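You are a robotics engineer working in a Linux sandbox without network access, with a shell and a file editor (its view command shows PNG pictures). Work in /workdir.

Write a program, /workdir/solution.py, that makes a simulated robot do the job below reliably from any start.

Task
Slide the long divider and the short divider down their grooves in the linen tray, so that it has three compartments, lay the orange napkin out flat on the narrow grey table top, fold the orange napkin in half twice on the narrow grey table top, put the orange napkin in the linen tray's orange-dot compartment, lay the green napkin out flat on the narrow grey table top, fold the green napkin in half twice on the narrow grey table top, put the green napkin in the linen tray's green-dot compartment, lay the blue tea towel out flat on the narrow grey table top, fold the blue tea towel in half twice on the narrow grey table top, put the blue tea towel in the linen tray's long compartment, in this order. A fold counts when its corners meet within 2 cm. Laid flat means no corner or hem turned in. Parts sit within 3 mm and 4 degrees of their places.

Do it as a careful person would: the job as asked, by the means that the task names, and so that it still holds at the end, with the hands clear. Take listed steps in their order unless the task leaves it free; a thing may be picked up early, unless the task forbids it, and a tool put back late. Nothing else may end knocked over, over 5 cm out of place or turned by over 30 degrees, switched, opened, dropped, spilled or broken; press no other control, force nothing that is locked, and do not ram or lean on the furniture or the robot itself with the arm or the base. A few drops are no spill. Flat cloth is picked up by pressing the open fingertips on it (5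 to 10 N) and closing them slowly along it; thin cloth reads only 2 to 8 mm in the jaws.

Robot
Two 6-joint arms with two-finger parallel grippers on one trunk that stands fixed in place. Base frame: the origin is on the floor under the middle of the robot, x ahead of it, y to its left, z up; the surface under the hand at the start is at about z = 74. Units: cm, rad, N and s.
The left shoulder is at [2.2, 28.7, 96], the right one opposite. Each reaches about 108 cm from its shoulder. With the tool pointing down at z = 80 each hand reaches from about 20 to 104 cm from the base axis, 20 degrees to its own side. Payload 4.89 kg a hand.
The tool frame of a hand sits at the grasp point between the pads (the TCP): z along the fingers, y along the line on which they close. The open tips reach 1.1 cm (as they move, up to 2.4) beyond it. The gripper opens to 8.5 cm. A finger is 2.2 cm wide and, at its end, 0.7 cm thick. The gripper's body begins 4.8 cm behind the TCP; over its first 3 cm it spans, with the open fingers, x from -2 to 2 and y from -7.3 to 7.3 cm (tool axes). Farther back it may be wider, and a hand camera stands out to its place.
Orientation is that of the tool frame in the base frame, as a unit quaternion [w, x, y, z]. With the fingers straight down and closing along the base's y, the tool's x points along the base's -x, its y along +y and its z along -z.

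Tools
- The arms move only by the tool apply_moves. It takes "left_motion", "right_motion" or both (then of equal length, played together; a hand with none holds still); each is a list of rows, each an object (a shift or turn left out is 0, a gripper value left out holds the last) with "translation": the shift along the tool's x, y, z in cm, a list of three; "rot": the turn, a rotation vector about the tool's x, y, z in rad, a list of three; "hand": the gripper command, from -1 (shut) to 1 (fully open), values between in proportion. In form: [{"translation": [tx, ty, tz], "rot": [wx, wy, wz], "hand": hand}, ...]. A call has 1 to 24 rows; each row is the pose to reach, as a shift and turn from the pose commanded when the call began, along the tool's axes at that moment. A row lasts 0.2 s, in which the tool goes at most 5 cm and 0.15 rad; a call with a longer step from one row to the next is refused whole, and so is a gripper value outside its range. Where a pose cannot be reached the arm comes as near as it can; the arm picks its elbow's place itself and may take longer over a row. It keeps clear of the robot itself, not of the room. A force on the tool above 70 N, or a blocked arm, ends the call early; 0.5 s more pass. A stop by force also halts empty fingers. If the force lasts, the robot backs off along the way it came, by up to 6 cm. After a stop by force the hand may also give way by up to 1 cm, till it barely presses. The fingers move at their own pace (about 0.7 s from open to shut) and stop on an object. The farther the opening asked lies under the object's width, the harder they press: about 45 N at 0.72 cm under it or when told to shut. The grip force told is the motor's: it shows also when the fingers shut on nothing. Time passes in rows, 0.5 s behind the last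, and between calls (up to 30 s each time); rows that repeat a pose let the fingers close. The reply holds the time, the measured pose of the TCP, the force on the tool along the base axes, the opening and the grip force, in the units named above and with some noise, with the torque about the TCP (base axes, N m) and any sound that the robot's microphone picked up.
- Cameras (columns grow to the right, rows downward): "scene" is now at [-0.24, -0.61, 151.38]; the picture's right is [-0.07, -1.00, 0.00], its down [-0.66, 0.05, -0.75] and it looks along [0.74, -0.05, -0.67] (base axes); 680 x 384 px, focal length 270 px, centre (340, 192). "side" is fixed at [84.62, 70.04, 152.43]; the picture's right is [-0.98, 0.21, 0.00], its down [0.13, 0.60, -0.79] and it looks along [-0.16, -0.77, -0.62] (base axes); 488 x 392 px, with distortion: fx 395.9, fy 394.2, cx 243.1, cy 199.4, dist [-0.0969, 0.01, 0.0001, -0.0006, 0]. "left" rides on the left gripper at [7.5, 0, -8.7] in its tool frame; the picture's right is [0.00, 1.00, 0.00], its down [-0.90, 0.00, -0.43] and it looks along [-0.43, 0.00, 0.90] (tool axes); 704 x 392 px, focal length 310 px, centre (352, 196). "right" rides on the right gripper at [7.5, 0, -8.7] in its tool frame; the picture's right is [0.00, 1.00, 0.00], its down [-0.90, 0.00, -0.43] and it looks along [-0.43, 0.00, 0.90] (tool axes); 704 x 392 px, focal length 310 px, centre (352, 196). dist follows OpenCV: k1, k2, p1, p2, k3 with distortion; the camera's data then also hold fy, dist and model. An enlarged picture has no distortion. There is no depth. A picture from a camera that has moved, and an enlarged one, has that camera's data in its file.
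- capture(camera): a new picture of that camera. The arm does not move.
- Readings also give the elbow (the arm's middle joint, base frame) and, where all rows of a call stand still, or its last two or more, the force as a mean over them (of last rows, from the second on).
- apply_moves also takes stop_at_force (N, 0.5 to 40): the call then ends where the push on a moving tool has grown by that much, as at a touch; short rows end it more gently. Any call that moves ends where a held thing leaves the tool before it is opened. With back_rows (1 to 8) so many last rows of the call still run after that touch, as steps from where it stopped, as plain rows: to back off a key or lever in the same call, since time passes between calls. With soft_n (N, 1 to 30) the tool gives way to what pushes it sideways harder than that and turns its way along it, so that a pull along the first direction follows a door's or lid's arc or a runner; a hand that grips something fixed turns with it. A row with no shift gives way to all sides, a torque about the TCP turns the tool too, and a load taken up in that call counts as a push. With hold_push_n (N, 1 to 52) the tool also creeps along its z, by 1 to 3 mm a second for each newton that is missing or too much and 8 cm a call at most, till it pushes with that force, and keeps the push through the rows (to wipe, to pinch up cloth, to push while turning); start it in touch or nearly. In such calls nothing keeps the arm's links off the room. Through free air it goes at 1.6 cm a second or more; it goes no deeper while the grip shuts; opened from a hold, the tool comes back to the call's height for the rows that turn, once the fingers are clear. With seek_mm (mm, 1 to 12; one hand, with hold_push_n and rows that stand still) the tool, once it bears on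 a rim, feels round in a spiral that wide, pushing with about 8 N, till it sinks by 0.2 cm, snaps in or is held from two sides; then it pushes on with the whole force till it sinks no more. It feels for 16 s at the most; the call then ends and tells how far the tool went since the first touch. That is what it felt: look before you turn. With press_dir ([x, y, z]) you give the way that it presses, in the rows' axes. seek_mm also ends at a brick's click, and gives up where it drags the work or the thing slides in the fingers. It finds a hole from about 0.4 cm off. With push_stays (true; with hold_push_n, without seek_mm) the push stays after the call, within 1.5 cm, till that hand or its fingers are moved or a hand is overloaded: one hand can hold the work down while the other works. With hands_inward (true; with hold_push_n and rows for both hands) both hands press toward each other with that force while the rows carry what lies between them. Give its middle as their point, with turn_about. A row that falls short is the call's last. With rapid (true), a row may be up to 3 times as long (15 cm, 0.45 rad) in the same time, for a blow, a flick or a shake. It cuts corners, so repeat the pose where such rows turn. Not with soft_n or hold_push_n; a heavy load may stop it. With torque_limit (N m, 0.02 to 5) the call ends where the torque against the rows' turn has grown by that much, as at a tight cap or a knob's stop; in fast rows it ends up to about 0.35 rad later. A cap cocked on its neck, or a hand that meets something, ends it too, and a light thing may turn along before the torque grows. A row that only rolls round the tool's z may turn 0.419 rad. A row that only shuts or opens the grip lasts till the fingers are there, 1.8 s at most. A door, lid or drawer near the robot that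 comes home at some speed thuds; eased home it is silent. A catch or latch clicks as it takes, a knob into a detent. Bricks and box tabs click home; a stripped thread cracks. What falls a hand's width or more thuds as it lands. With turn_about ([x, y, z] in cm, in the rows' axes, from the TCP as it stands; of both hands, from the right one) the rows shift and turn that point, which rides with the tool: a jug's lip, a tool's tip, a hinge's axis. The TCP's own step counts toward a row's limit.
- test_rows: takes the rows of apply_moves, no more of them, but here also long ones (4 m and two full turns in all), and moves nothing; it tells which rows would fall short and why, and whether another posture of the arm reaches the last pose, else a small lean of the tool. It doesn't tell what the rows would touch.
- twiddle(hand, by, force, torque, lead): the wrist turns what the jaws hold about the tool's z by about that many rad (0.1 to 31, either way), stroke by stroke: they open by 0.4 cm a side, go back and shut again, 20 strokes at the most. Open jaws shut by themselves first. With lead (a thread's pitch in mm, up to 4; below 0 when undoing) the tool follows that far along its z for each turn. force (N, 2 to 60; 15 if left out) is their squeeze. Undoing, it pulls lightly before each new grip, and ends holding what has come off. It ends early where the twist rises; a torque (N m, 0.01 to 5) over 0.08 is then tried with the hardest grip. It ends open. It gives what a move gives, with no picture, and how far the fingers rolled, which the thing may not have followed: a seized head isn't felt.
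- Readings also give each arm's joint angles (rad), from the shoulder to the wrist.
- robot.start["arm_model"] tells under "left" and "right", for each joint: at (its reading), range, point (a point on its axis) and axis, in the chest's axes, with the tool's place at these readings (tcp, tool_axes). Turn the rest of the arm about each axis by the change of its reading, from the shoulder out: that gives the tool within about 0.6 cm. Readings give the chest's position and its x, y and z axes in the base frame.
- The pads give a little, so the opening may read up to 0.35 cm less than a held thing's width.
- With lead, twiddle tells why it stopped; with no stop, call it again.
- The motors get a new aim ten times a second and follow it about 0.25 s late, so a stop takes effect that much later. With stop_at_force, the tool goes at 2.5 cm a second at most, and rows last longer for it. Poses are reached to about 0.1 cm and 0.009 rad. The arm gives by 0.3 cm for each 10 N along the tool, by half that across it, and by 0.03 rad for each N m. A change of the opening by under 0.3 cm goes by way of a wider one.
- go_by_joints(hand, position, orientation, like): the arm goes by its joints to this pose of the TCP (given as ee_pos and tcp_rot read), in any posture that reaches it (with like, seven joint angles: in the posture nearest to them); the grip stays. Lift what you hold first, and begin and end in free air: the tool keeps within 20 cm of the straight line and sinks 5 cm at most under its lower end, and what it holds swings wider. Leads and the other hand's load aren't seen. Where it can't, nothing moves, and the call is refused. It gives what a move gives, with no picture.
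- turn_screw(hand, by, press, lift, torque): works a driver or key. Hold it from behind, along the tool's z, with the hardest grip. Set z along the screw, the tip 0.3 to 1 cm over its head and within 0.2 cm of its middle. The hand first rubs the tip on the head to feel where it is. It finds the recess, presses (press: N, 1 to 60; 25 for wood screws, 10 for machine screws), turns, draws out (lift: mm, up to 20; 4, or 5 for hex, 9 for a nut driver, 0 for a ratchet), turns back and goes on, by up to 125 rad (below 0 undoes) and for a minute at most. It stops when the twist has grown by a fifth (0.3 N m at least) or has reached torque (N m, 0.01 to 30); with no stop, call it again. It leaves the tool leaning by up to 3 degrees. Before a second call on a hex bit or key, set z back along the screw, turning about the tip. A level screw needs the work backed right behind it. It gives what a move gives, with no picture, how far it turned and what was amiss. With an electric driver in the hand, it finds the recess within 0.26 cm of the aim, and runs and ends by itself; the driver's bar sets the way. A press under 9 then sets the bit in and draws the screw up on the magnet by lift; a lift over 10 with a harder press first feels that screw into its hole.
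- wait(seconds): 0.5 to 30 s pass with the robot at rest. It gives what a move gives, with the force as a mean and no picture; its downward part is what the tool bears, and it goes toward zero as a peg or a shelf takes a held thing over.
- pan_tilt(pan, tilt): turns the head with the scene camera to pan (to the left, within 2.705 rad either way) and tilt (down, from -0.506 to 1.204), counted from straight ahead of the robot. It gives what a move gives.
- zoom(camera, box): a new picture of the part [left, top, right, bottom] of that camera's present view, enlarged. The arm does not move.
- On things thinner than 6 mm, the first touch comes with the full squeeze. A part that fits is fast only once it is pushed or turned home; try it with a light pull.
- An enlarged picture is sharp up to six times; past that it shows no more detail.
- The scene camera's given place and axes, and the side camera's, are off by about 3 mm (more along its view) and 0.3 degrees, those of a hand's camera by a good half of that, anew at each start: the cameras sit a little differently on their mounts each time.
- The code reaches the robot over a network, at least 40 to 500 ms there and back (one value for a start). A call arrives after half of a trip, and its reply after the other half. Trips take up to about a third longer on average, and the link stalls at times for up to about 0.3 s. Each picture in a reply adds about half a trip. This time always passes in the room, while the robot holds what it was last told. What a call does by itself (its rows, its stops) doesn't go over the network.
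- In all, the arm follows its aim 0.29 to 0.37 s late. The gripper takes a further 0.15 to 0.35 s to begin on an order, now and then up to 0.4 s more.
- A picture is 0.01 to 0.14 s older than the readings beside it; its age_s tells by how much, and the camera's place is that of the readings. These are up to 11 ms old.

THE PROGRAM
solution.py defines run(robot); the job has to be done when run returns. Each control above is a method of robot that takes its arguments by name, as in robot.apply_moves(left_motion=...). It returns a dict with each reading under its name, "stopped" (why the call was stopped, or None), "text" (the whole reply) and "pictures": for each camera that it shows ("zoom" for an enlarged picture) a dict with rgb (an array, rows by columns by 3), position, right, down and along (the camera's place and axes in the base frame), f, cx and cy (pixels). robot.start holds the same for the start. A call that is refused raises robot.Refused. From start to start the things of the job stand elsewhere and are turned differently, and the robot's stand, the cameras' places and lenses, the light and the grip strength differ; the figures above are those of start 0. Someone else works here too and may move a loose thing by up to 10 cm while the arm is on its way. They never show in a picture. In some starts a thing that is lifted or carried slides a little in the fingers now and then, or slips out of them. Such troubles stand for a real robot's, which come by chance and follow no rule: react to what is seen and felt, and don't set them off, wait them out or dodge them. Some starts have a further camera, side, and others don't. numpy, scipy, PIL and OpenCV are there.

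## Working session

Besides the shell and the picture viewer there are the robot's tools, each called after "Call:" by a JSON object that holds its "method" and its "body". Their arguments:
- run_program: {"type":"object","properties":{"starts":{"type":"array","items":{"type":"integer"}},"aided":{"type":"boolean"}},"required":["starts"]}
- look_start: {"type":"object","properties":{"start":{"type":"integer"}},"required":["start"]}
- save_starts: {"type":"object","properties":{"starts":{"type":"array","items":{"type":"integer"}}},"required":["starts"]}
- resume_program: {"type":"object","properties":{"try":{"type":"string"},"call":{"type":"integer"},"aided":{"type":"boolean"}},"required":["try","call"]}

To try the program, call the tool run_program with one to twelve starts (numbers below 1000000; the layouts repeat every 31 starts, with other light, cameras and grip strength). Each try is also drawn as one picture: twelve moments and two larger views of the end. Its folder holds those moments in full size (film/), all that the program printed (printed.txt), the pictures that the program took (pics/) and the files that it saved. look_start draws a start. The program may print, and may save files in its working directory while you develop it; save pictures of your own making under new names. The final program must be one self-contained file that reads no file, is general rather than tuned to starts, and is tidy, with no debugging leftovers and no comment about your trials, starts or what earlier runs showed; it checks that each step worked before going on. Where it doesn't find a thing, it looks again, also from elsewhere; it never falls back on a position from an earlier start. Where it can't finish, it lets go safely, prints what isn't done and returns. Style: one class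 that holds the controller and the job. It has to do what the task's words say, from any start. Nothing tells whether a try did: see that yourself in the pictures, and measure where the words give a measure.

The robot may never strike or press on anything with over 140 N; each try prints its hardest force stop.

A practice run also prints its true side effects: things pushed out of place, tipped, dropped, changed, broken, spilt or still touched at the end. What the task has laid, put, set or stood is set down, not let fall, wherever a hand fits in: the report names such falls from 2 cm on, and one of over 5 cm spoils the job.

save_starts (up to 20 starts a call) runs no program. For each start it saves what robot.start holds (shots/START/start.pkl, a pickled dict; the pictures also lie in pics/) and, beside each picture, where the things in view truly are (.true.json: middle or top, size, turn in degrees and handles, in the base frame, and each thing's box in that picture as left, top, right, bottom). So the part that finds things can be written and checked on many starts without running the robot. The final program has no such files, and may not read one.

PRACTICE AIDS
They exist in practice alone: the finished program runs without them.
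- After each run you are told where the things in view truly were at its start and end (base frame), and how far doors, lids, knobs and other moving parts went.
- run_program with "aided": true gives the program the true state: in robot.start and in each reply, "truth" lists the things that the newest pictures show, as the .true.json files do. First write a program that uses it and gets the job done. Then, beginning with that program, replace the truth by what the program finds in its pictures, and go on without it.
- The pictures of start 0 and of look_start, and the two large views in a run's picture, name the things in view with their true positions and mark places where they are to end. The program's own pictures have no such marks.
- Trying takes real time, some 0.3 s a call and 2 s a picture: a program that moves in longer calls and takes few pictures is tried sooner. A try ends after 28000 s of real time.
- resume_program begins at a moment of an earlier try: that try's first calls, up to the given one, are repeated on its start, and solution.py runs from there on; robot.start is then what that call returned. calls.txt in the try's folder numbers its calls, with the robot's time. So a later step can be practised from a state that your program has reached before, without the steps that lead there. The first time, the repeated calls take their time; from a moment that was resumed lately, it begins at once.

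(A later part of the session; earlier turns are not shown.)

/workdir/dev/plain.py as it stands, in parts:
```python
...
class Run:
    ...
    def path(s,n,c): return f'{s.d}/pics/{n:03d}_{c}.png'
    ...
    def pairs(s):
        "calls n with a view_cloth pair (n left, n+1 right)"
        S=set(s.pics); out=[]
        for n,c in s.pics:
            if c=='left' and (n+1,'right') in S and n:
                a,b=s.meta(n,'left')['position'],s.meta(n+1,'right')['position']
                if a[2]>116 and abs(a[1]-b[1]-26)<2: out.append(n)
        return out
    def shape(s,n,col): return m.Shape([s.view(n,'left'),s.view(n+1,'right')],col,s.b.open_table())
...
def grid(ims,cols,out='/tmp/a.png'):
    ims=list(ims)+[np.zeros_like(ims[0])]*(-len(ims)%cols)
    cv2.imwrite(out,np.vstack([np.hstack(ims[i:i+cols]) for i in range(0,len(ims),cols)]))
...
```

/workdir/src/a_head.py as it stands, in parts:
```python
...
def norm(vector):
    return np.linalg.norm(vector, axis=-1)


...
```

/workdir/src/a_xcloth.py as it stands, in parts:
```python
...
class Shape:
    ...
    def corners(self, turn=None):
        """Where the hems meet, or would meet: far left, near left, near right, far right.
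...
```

```bash
cd /workdir; cp solution.py old/solution039.py; for s in 100 113 116 120; do echo "== $s"; cat runs/039_start$s/printed.txt; done; cat dev/nearedge.py | head -40
```

```text
== 100
Setback: the green napkin is not in both hands
== 113
Setback: the orange napkin is not in both hands
Setback: the green napkin is not in both hands
== 116
Setback: the orange napkin is not in both hands
Setback: the green napkin is not in both hands
== 120
Setback: the green napkin is not in both hands
import sys; sys.path.insert(0,'/workdir/dev'); from plain import *
ims=[]
for d in sorted(glob.glob(f'/workdir/runs/{sys.argv[1]}_start*')):
    R=Run(os.path.basename(d)); P=R.pairs(); hands=[(n,c) for n,c in R.pics if c in('left','right')]
    for n in P:
        i=hands.index((n+1,'right'))
        if i+1>=len(hands) or hands[i+1][1]!='right' or R.meta(*hands[i+1])['position'][1]>-30: continue
        for cloth in m.CLOTHS:
            if cloth.colour not in sys.argv[2]: continue
            try: s=R.shape(n,cloth.colour)
            except m.Trouble: continue
            if s.outline[:,0].min()>59.6 or s.area>0.3*np.prod(cloth.size): continue
            row=[]
            for v,side in zip(s.views,(1,-1)):
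                X,Y=np.meshgrid(np.arange(63,56,-0.04),np.arange(2.5,-2.5,-0.04)+s.centre[1]+side*(min(cloth.size)/4-0.7),indexing='ij')
                Q=v.project(np.stack([X,Y,np.full_like(X,74.3)],-1)).astype(np.float32)
                row.append(np.clip(cv2.remap(v.rgb,Q[...,0],Q[...,1],cv2.INTER_CUBIC)[:,:,::-1]*280,0,255).astype(np.uint8))
            im=np.ascontiguousarray(np.hstack(row)); cv2.putText(im,f'{d[-2:]} {n}',(2,14),0,0.5,(0,0,255),1)
            for x in (59.5,58.5,57.5): cv2.line(im,(110,int((63-x)*25)),(140,int((63-x)*25)),(0,0,255))
            ims.append(im)
grid(ims,6)
```

View /workdir/runs/039_start100/film.png

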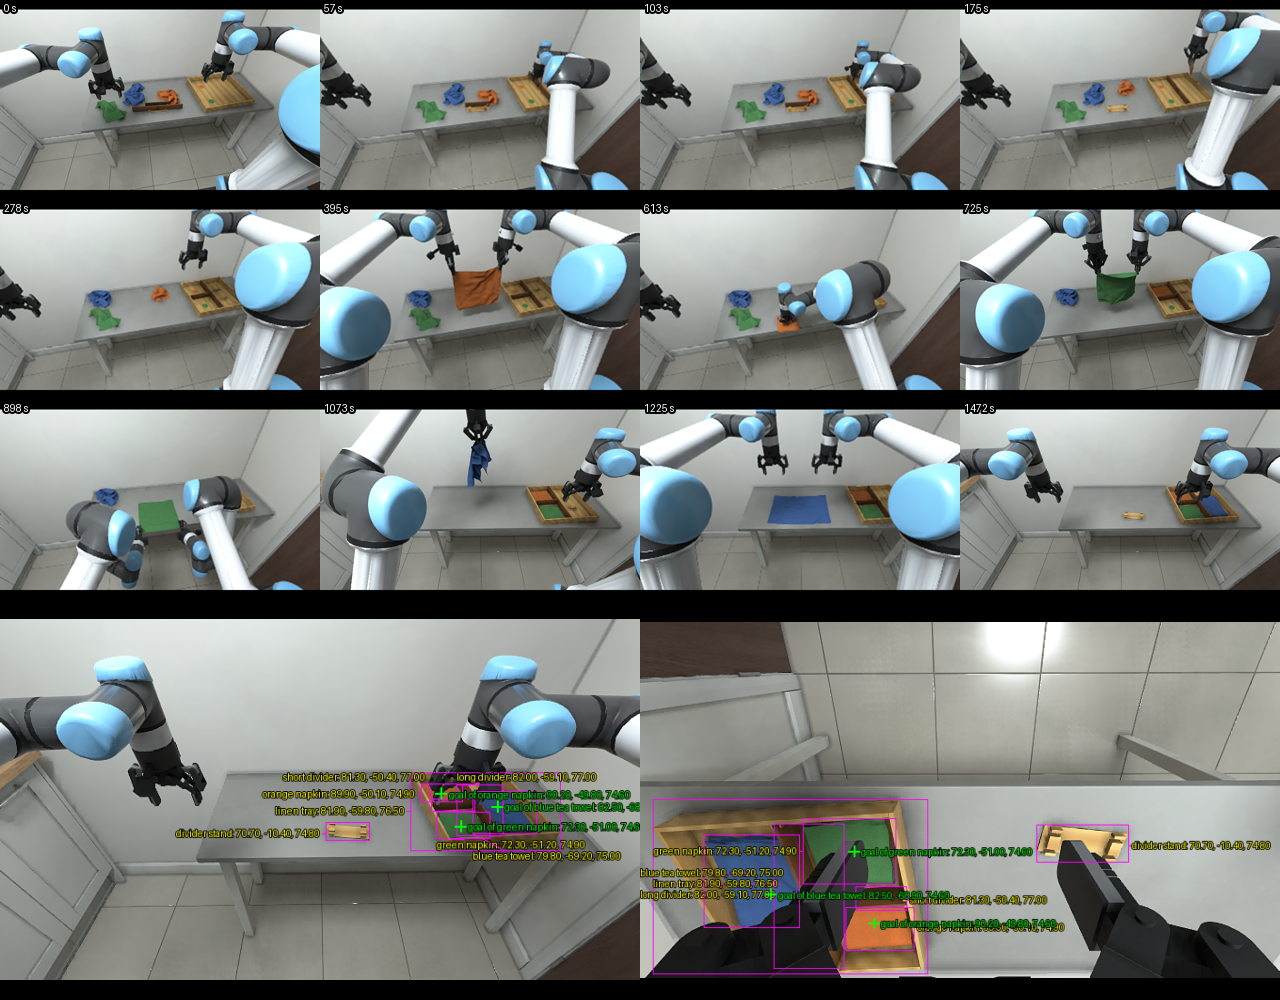

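View /workdir/runs/039_start113/film.png

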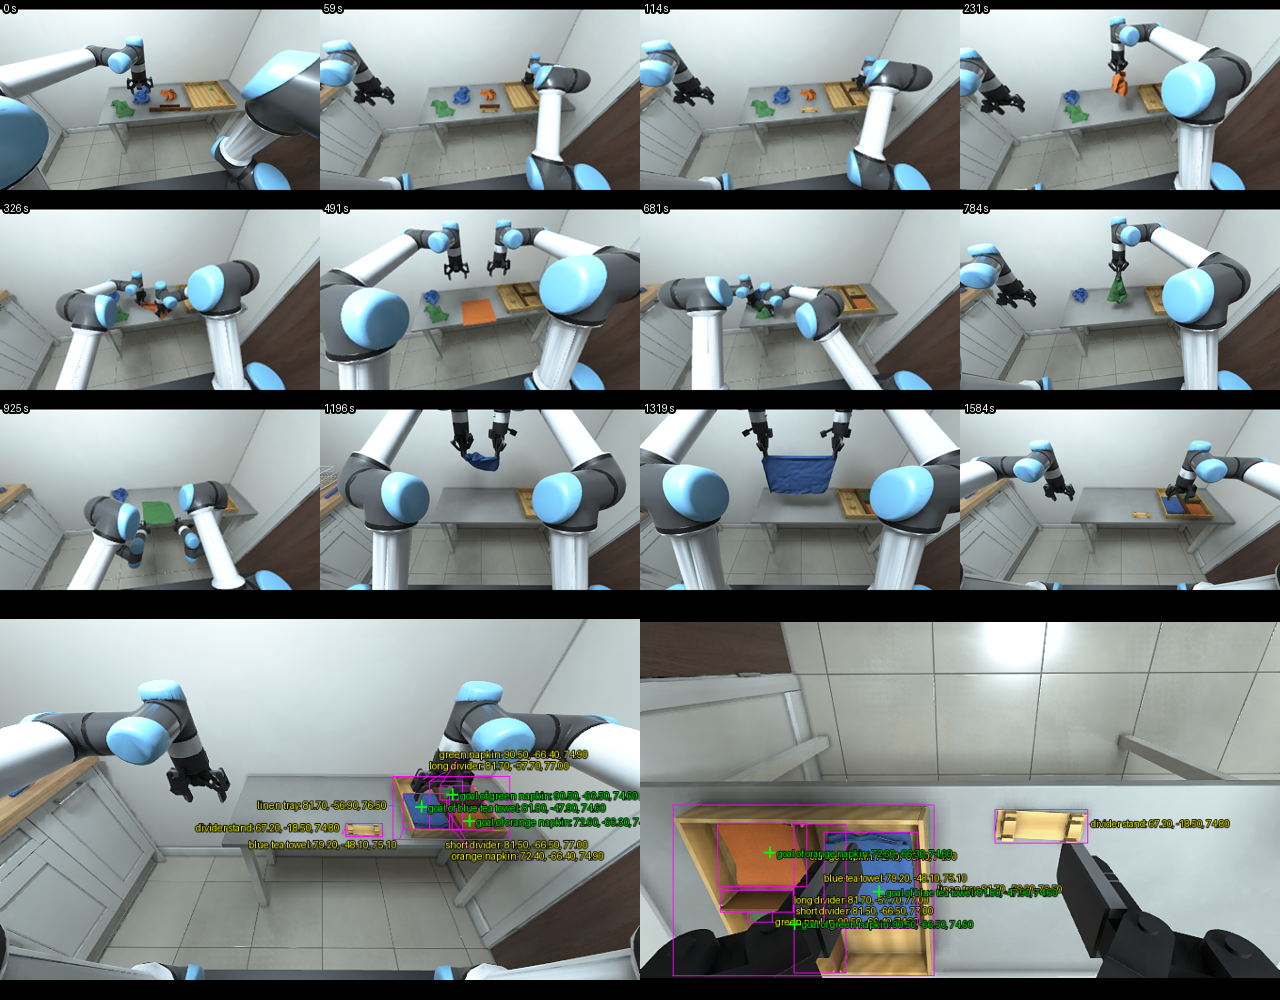

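View /workdir/runs/039_start116/film.png

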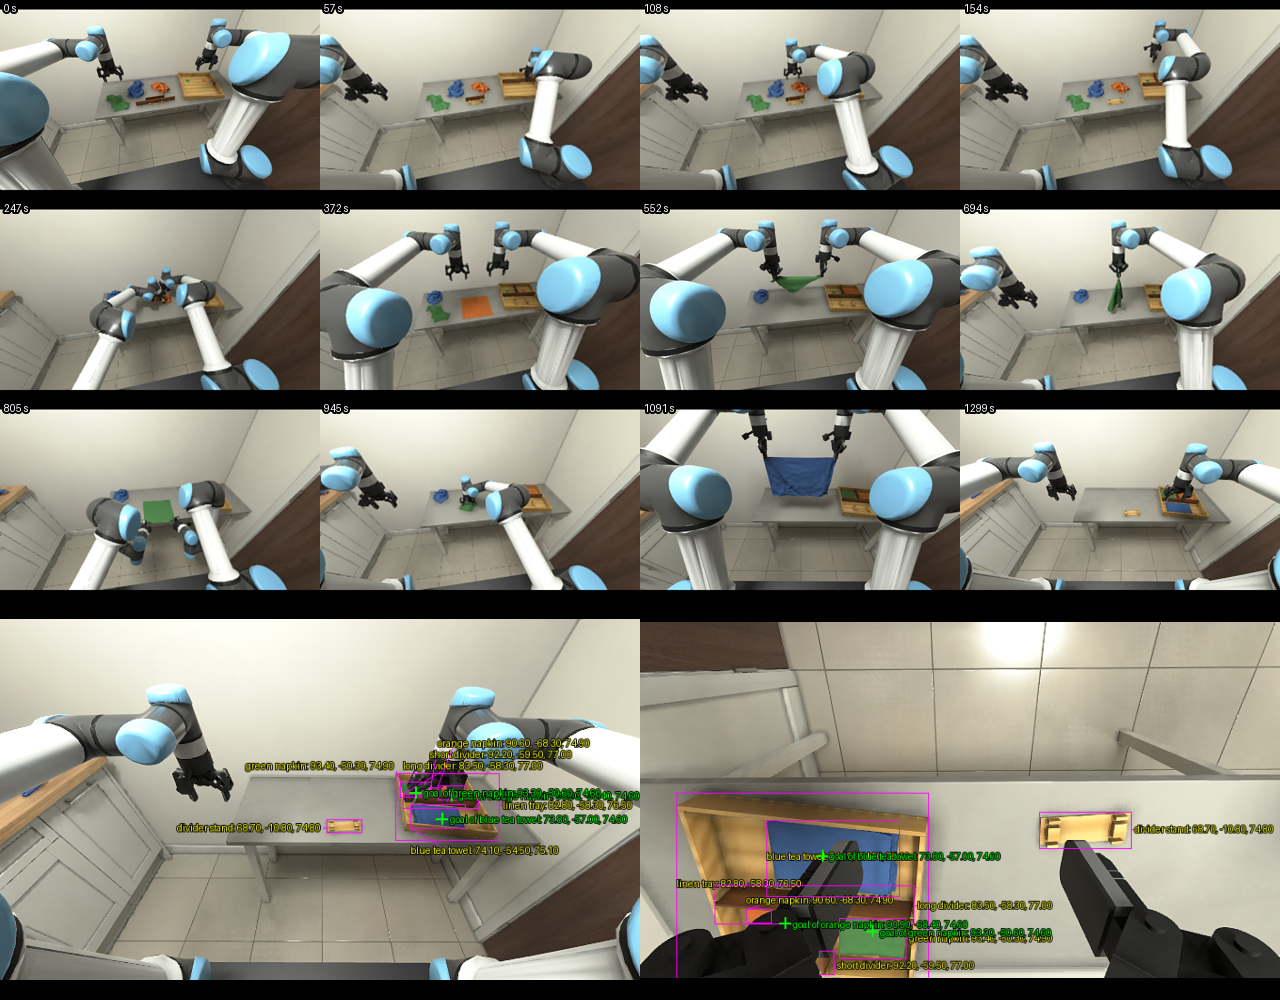

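View /workdir/runs/039_start120/film.png

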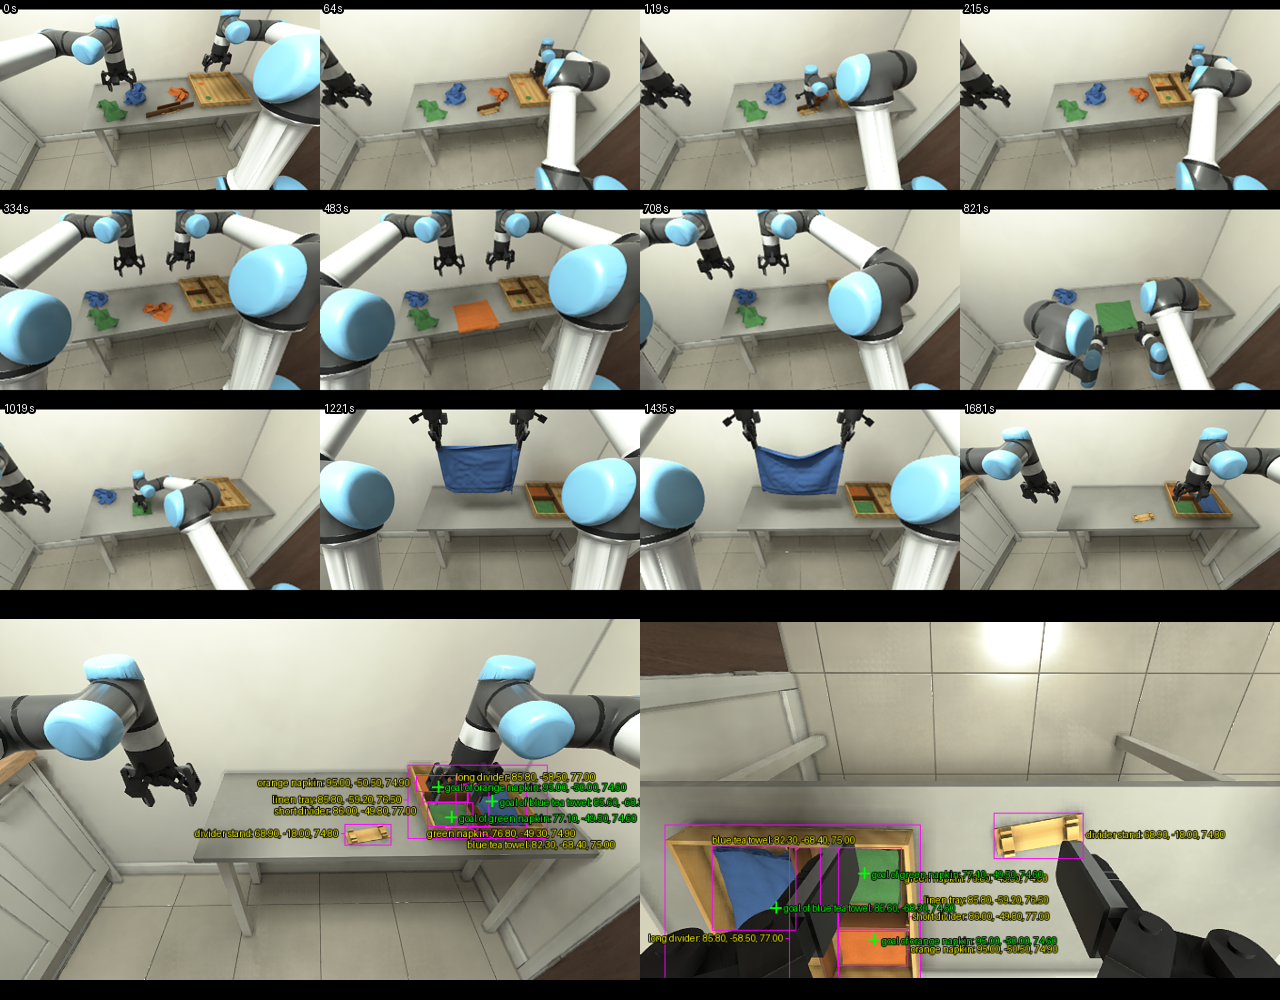

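```bash
cd /workdir; cp old/solution_final.py solution.py; diff solution.py old/solution039.py; python3 -c "import solution; print(solution.run)"; cat dev/plain.py | head -60; ls dev; timeout 200 python3 dev/nearedge.py 039 orange,green,blue; cp /tmp/a.png /tmp/near039.png
```

```text
56c56
< TIME_LIMIT = 3300.0           # s, after which no cloth is laid out anew
---
> TIME_LIMIT = 1900.0           # s, after which no cloth is laid out anew
<function run at 0x7fe938828e00>
import sys; sys.path.insert(0,'/workdir/dev'); from t import *
import json,re
class Run:
    def __init__(s,name,tray=None):
        s.d=f'/workdir/runs/{name}'
        s.pics=sorted((int(os.path.basename(f).split('_')[0]),os.path.basename(f).split('_')[1][:-4]) for f in glob.glob(s.d+'/pics/*.png'))
        s.time={int(l.split()[0]):float(l.split()[1]) for l in open(s.d+'/calls.txt')}; s.time[0]=0; s.time={n:s.time.get(n,max(s.time.values())) for n in range(6000)}
        s.white={c:m.white_balance(s.pic(0,c)['rgb']) for c in ('left','right','scene')}
        caps=[int(l.split()[0]) for l in open(s.d+'/calls.txt') if 'capture' in l or 'zoom' in l]; own=[n for n,c in s.pics if n]
        if len(caps)==len(own): T=dict(s.time); s.call=dict(zip(own,caps)); s.time.update({n:T[k] for n,k in zip(own,caps)})
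        s.b=m.LinenJob.__new__(m.LinenJob); s.b.tray=None; s.b.table_left=38
        s.b.locate_tray([s.view(3,'right')],0.6)
    def path(s,n,c): return f'{s.d}/pics/{n:03d}_{c}.png'
    def meta(s,n,c): return json.load(open(s.path(n,c)[:-3]+'json'))
    def pic(s,n,c):
        P=s.meta(n,c); P['rgb']=cv2.imread(s.path(n,c))[:,:,::-1].copy(); return P
    def view(s,n,c):
        P=s.pic(n,c); v=m.View(P,s.white[c],np.zeros(6)); v.P=P
        if c!='scene': v.hide_fingers()
        return v
    def pairs(s):
        "calls n with a view_cloth pair (n left, n+1 right)"
        S=set(s.pics); out=[]
        for n,c in s.pics:
            if c=='left' and (n+1,'right') in S and n:
                a,b=s.meta(n,'left')['position'],s.meta(n+1,'right')['position']
                if a[2]>116 and abs(a[1]-b[1]-26)<2: out.append(n)
        return out
    def shape(s,n,col): return m.Shape([s.view(n,'left'),s.view(n+1,'right')],col,s.b.open_table())
def top(view,y0,half=30,res=0.2):
    X,Y=np.meshgrid(np.arange(104,54,-res),np.arange(y0+half,y0-half,-res),indexing='ij')
    P=view.project(np.stack([X,Y,np.full_like(X,74.3)],-1)).astype(np.float32)
    return np.ascontiguousarray(np.clip(cv2.remap(view.rgb,P[...,0],P[...,1],cv2.INTER_CUBIC)[:,:,::-1]*255,0,255).astype(np.uint8))
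def grid(ims,cols,out='/tmp/a.png'):
    ims=list(ims)+[np.zeros_like(ims[0])]*(-len(ims)%cols)
    cv2.imwrite(out,np.vstack([np.hstack(ims[i:i+cols]) for i in range(0,len(ims),cols)]))
if __name__=='__main__':
    R=Run(sys.argv[1]); col=sys.argv[2]; t0,t1=float(sys.argv[3]),float(sys.argv[4])
    cloth=[c for c in m.CLOTHS if c.colour==col][0]; ims=[]
    for n in R.pairs():
        if not t0<=R.time[n]<=t1: continue
        try: s=R.shape(n,col)
        except m.Trouble as e: print(n,e); continue
        c=s.corners()
        print(n,round(R.time[n]),round(s.area/np.prod(cloth.size),2),m.norm(c-np.roll(c,1,0)).round(1),s.gaps(c).round(1),'front',s.outline[:,0].min().round(1),'hem' if s.hem_corners(cloth.size) is not None else '')
        im=top(s.views[0],s.centre[1],24 if col!='blue' else 28,0.25); cv2.putText(im,str(n),(2,14),0,0.5,(0,0,255),1); ims.append(im)
    grid(ims,9 if col!='blue' else 8)
brief.sh
colors.py
ed.py
edges.py
fake.py
flatstat.py
lib.py
m1.png
m2.png
mont.py
nearedge.py
over.py
pics.py
plain.py
px.py
sel.sh
seq.py
smoke.py
smoke2.py
standscore.py
story.py
story2.py
story3.py
stowed.py
survey.py
t.py
t_ribs.py
t_rigid.py
```

```bash
cd /workdir; cat > dev/check039.py <<'EOF'
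import sys; sys.path.insert(0,'/workdir/dev'); from plain import *
flat=[]; stow=[]
for d in sorted(glob.glob('/workdir/runs/039_start*')):
    R=Run(os.path.basename(d)); P=R.pairs(); hands=[(n,c) for n,c in R.pics if c in('left','right')]
    for cloth in m.CLOTHS:
        last=None; fold=None; half=None
        for n in P:
            try: s=R.shape(n,cloth.colour)
            except m.Trouble: continue
            a=s.area/np.prod(cloth.size)
            if a>0.85: last=(n,s); half=None
            elif last and 0.42<a<0.6: half=(n,s)
            elif last and a<0.32 and abs(s.centre[1]-last[1].centre[1])<20: fold=(n,s)
        for tag,item in (('flat',last),('half',half),('quarter',fold)):
            if item is None: print(d[-3:],cloth.colour,tag,'none'); flat.append(np.zeros((167,187,3),np.uint8)); continue
            n,s=item; c=s.corners()
            print(d[-3:],cloth.colour,tag,n,round(s.area/np.prod(cloth.size),2),m.norm(c-np.roll(c,1,0)).round(1),cloth.size)
            im=top(s.views[0],s.centre[1],28,0.3); cv2.putText(im,f'{d[-3:]} {n}',(2,14),0,0.5,(0,0,255),1); flat.append(im)
flat=[cv2.resize(f,(187,167)) for f in flat]
grid(flat,9,'/tmp/flat039.png')
EOF
timeout 250 python3 dev/check039.py; cat dev/stowed.py
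```

```text
100 orange flat 302 0.94 [26.9 26.7 27.  27.2] (27.6, 27.6)
100 orange half 329 0.48 [13.3 27.8 13.3 27.5] (27.6, 27.6)
100 orange quarter 367 0.24 [13.8 13.3 13.8 13.7] (27.6, 27.6)
100 green flat 506 0.94 [26.8 26.8 27.  27. ] (27.6, 27.6)
100 green half 529 0.47 [13.5 27.5 13.3 27.1] (27.6, 27.6)
100 green quarter 562 0.25 [14.  14.3 13.8 13.5] (27.6, 27.6)
100 blue flat 693 0.95 [43.5 29.8 43.2 28.7] (29.9, 43.6)
100 blue half 720 0.49 [14.8 44.2 14.8 43.2] (29.9, 43.6)
100 blue quarter 769 0.25 [15.1 22.  14.8 21.8] (29.9, 43.6)
113 orange flat 273 0.96 [27.3 27.5 27.1 27.5] (27.6, 27.6)
113 orange half 302 0.48 [13.5 27.5 13.5 27.5] (27.6, 27.6)
113 orange quarter 335 0.25 [13.8 13.8 13.8 13.7] (27.6, 27.6)
113 green flat 510 0.94 [26.8 27.3 27.  26.9] (27.6, 27.6)
113 green half 537 0.48 [13.5 27.3 13.5 27.3] (27.6, 27.6)
113 green quarter 569 0.24 [13.8 13.7 13.9 13.5] (27.6, 27.6)
113 blue flat 706 0.95 [43.5 29.5 43.5 28.7] (29.9, 43.6)
113 blue half 728 0.49 [14.8 44.5 14.6 44. ] (29.9, 43.6)
113 blue quarter 777 0.25 [15.2 21.5 15.  21.7] (29.9, 43.6)
116 orange flat 240 0.96 [27.4 27.4 27.  27. ] (27.6, 27.6)
116 orange half 268 0.49 [13.8 27.6 13.8 27.5] (27.6, 27.6)
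116 orange quarter 302 0.25 [13.8 13.8 13.8 14. ] (27.6, 27.6)
116 green flat 484 0.95 [27.  27.5 27.3 27.5] (27.6, 27.6)
116 green half 507 0.49 [13.5 27.4 13.6 27.5] (27.6, 27.6)
116 green quarter 539 0.25 [13.8 14.  14.  13.5] (27.6, 27.6)
116 blue flat 611 0.96 [43.3 29.5 43.  29.3] (29.9, 43.6)
116 blue half 634 0.49 [15.  44.2 14.8 43.7] (29.9, 43.6)
116 blue quarter 683 0.25 [15.  22.  15.1 21.8] (29.9, 43.6)
120 orange flat 282 0.97 [27.2 27.3 27.5 27.5] (27.6, 27.6)
120 orange half 306 0.49 [13.7 27.5 13.5 27.4] (27.6, 27.6)
120 orange quarter 339 0.24 [14.  13.8 13.7 13.8] (27.6, 27.6)
120 green flat 454 0.93 [26.7 27.2 27.2 27. ] (27.6, 27.6)
120 green half 482 0.48 [13.5 27.  13.6 27.3] (27.6, 27.6)
120 green quarter 514 0.24 [13.9 13.7 13.8 13.3] (27.6, 27.6)
120 blue flat 691 0.96 [43.8 29.4 43.4 29. ] (29.9, 43.6)
120 blue half 714 0.49 [14.9 44.  14.8 43.8] (29.9, 43.6)
120 blue quarter 763 0.25 [15.2 22.  15.2 22. ] (29.9, 43.6)
import glob,cv2,numpy as np,sys
fs=sorted(glob.glob(f'runs/{sys.argv[1]}_start*/*Z_is_stowed.png'))
ims=[]
for f in fs:
    im=cv2.imread(f); h,w=im.shape[:2]
    im=im[:,int(w/2-h*0.62):int(w/2+h*0.62)]
    im=cv2.resize(im,(260,210),interpolation=cv2.INTER_AREA)
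    cv2.putText(im,f.split('start')[1][:7],(3,16),0,0.55,(0,0,255),2); ims.append(im)
while len(ims)%6: ims.append(ims[0]*0)
cv2.imwrite('/tmp/a.png',np.vstack([np.hstack(ims[i:i+6]) for i in range(0,len(ims),6)]))
```

View /tmp/near039.png

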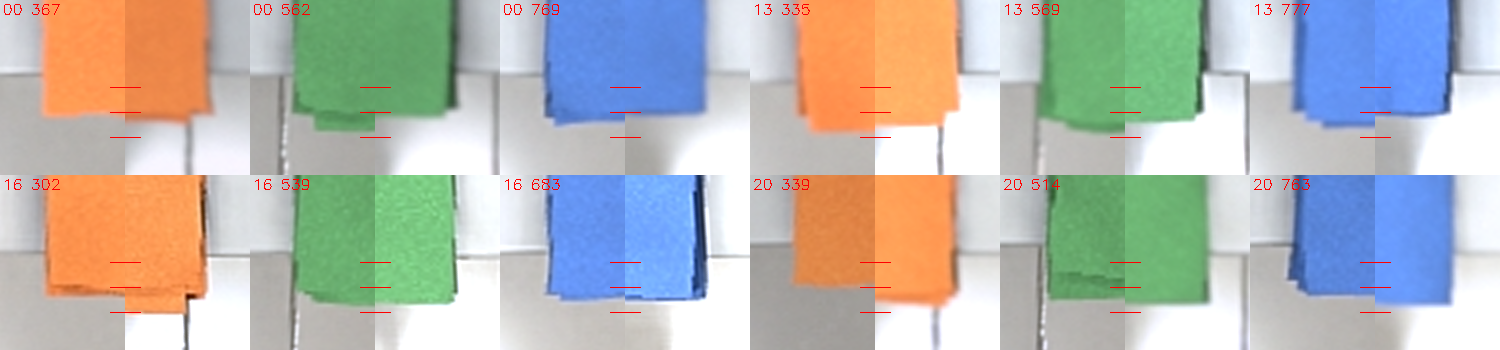

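View /tmp/flat039.png

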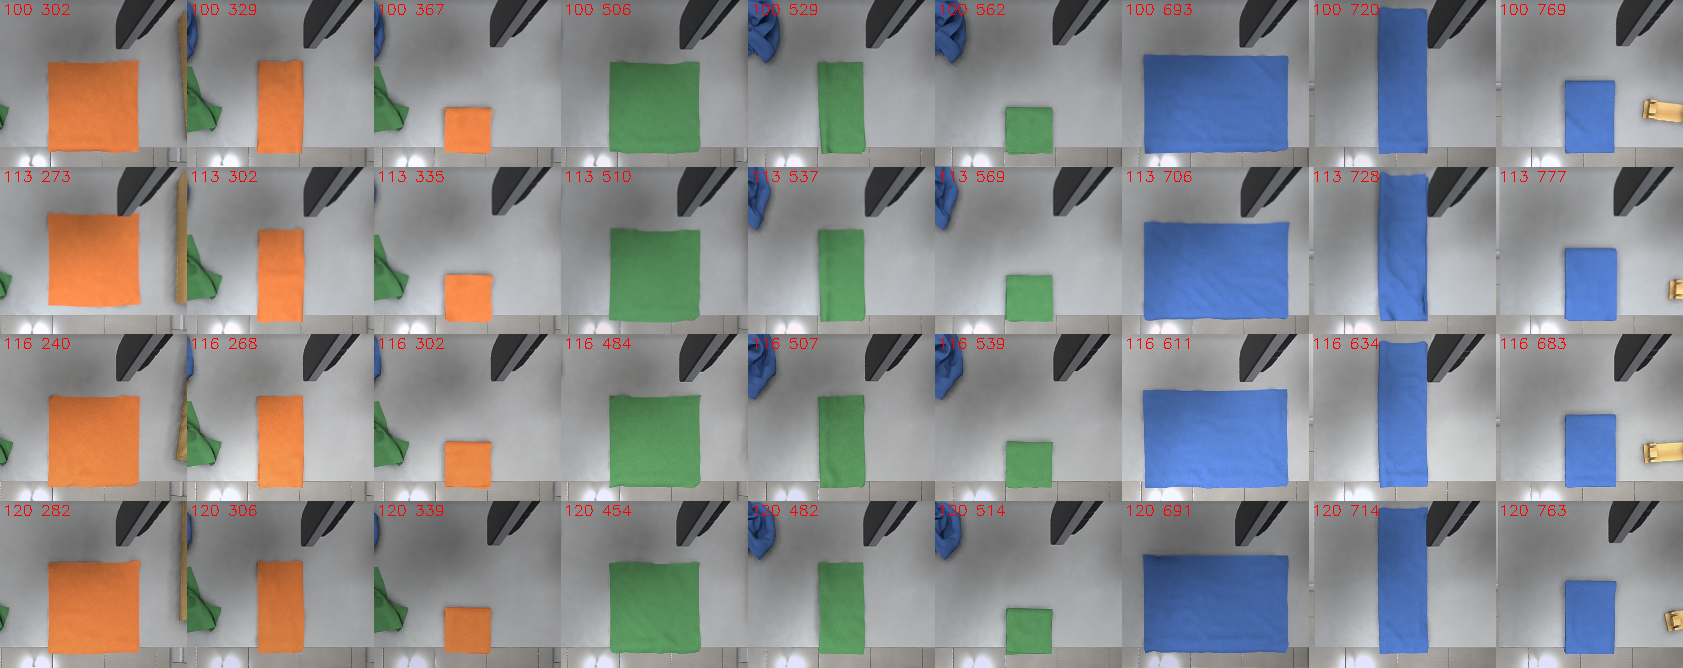

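```bash
cd /workdir; cmp solution.py old/solution_final.py && echo final; grep -nE "^class |^def run|^import|^from" solution.py; grep -nE "open\(|imwrite|truth|pickle|DEBUG|np\.save|np\.load" solution.py; grep -n "print(" solution.py; grep -n "is not in both hands" -B14 solution.py | sed -n 1,70p
```

```text
final
7:from collections import namedtuple
8:from contextlib import contextmanager, suppress
9:from itertools import combinations, product
11:import cv2
12:import numpy as np
13:from scipy import ndimage
14:from scipy.optimize import differential_evolution, least_squares
15:from scipy.spatial.transform import Rotation
59:class Trouble(Exception):
63:class NotInSight(Trouble):
251:class View:
501:class Shape:
748:class LinenJob:
1847:def run(robot):
777:            print("Not done:", step[0])
793:            print("Setback:", trouble)
1497-        self.set_gap(3, *HANDS)
1498-        self.play(self.plan(routes, 5))
1499-
1500-    # ------------------------------------------------------------ laying out flat
1501-
1502-    def spread(self, routes, cloth, y):
1503-        """Pinches a cloth with both hands, lifts it, stretches it and lays it out. Returns the
1504-        direction in which it was drawn."""
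1505-        self.pinch({hand: route[0] for hand, route in routes.items()})
1506-        if len(self.holding()) == 2:
1507-            self.play(self.plan({hand: route[1:2] for hand, route in routes.items()}, 15))
1508-        if len(self.holding()) < 2:
1509-            self.play(self.plan({hand: [shifted(route[0], dz=1)] for hand, route in routes.items()}, 15))
1510-            self.set_gap(PINCH_GAP, *HANDS)
1511:            raise Trouble(f"the {cloth.name} is not in both hands")
```

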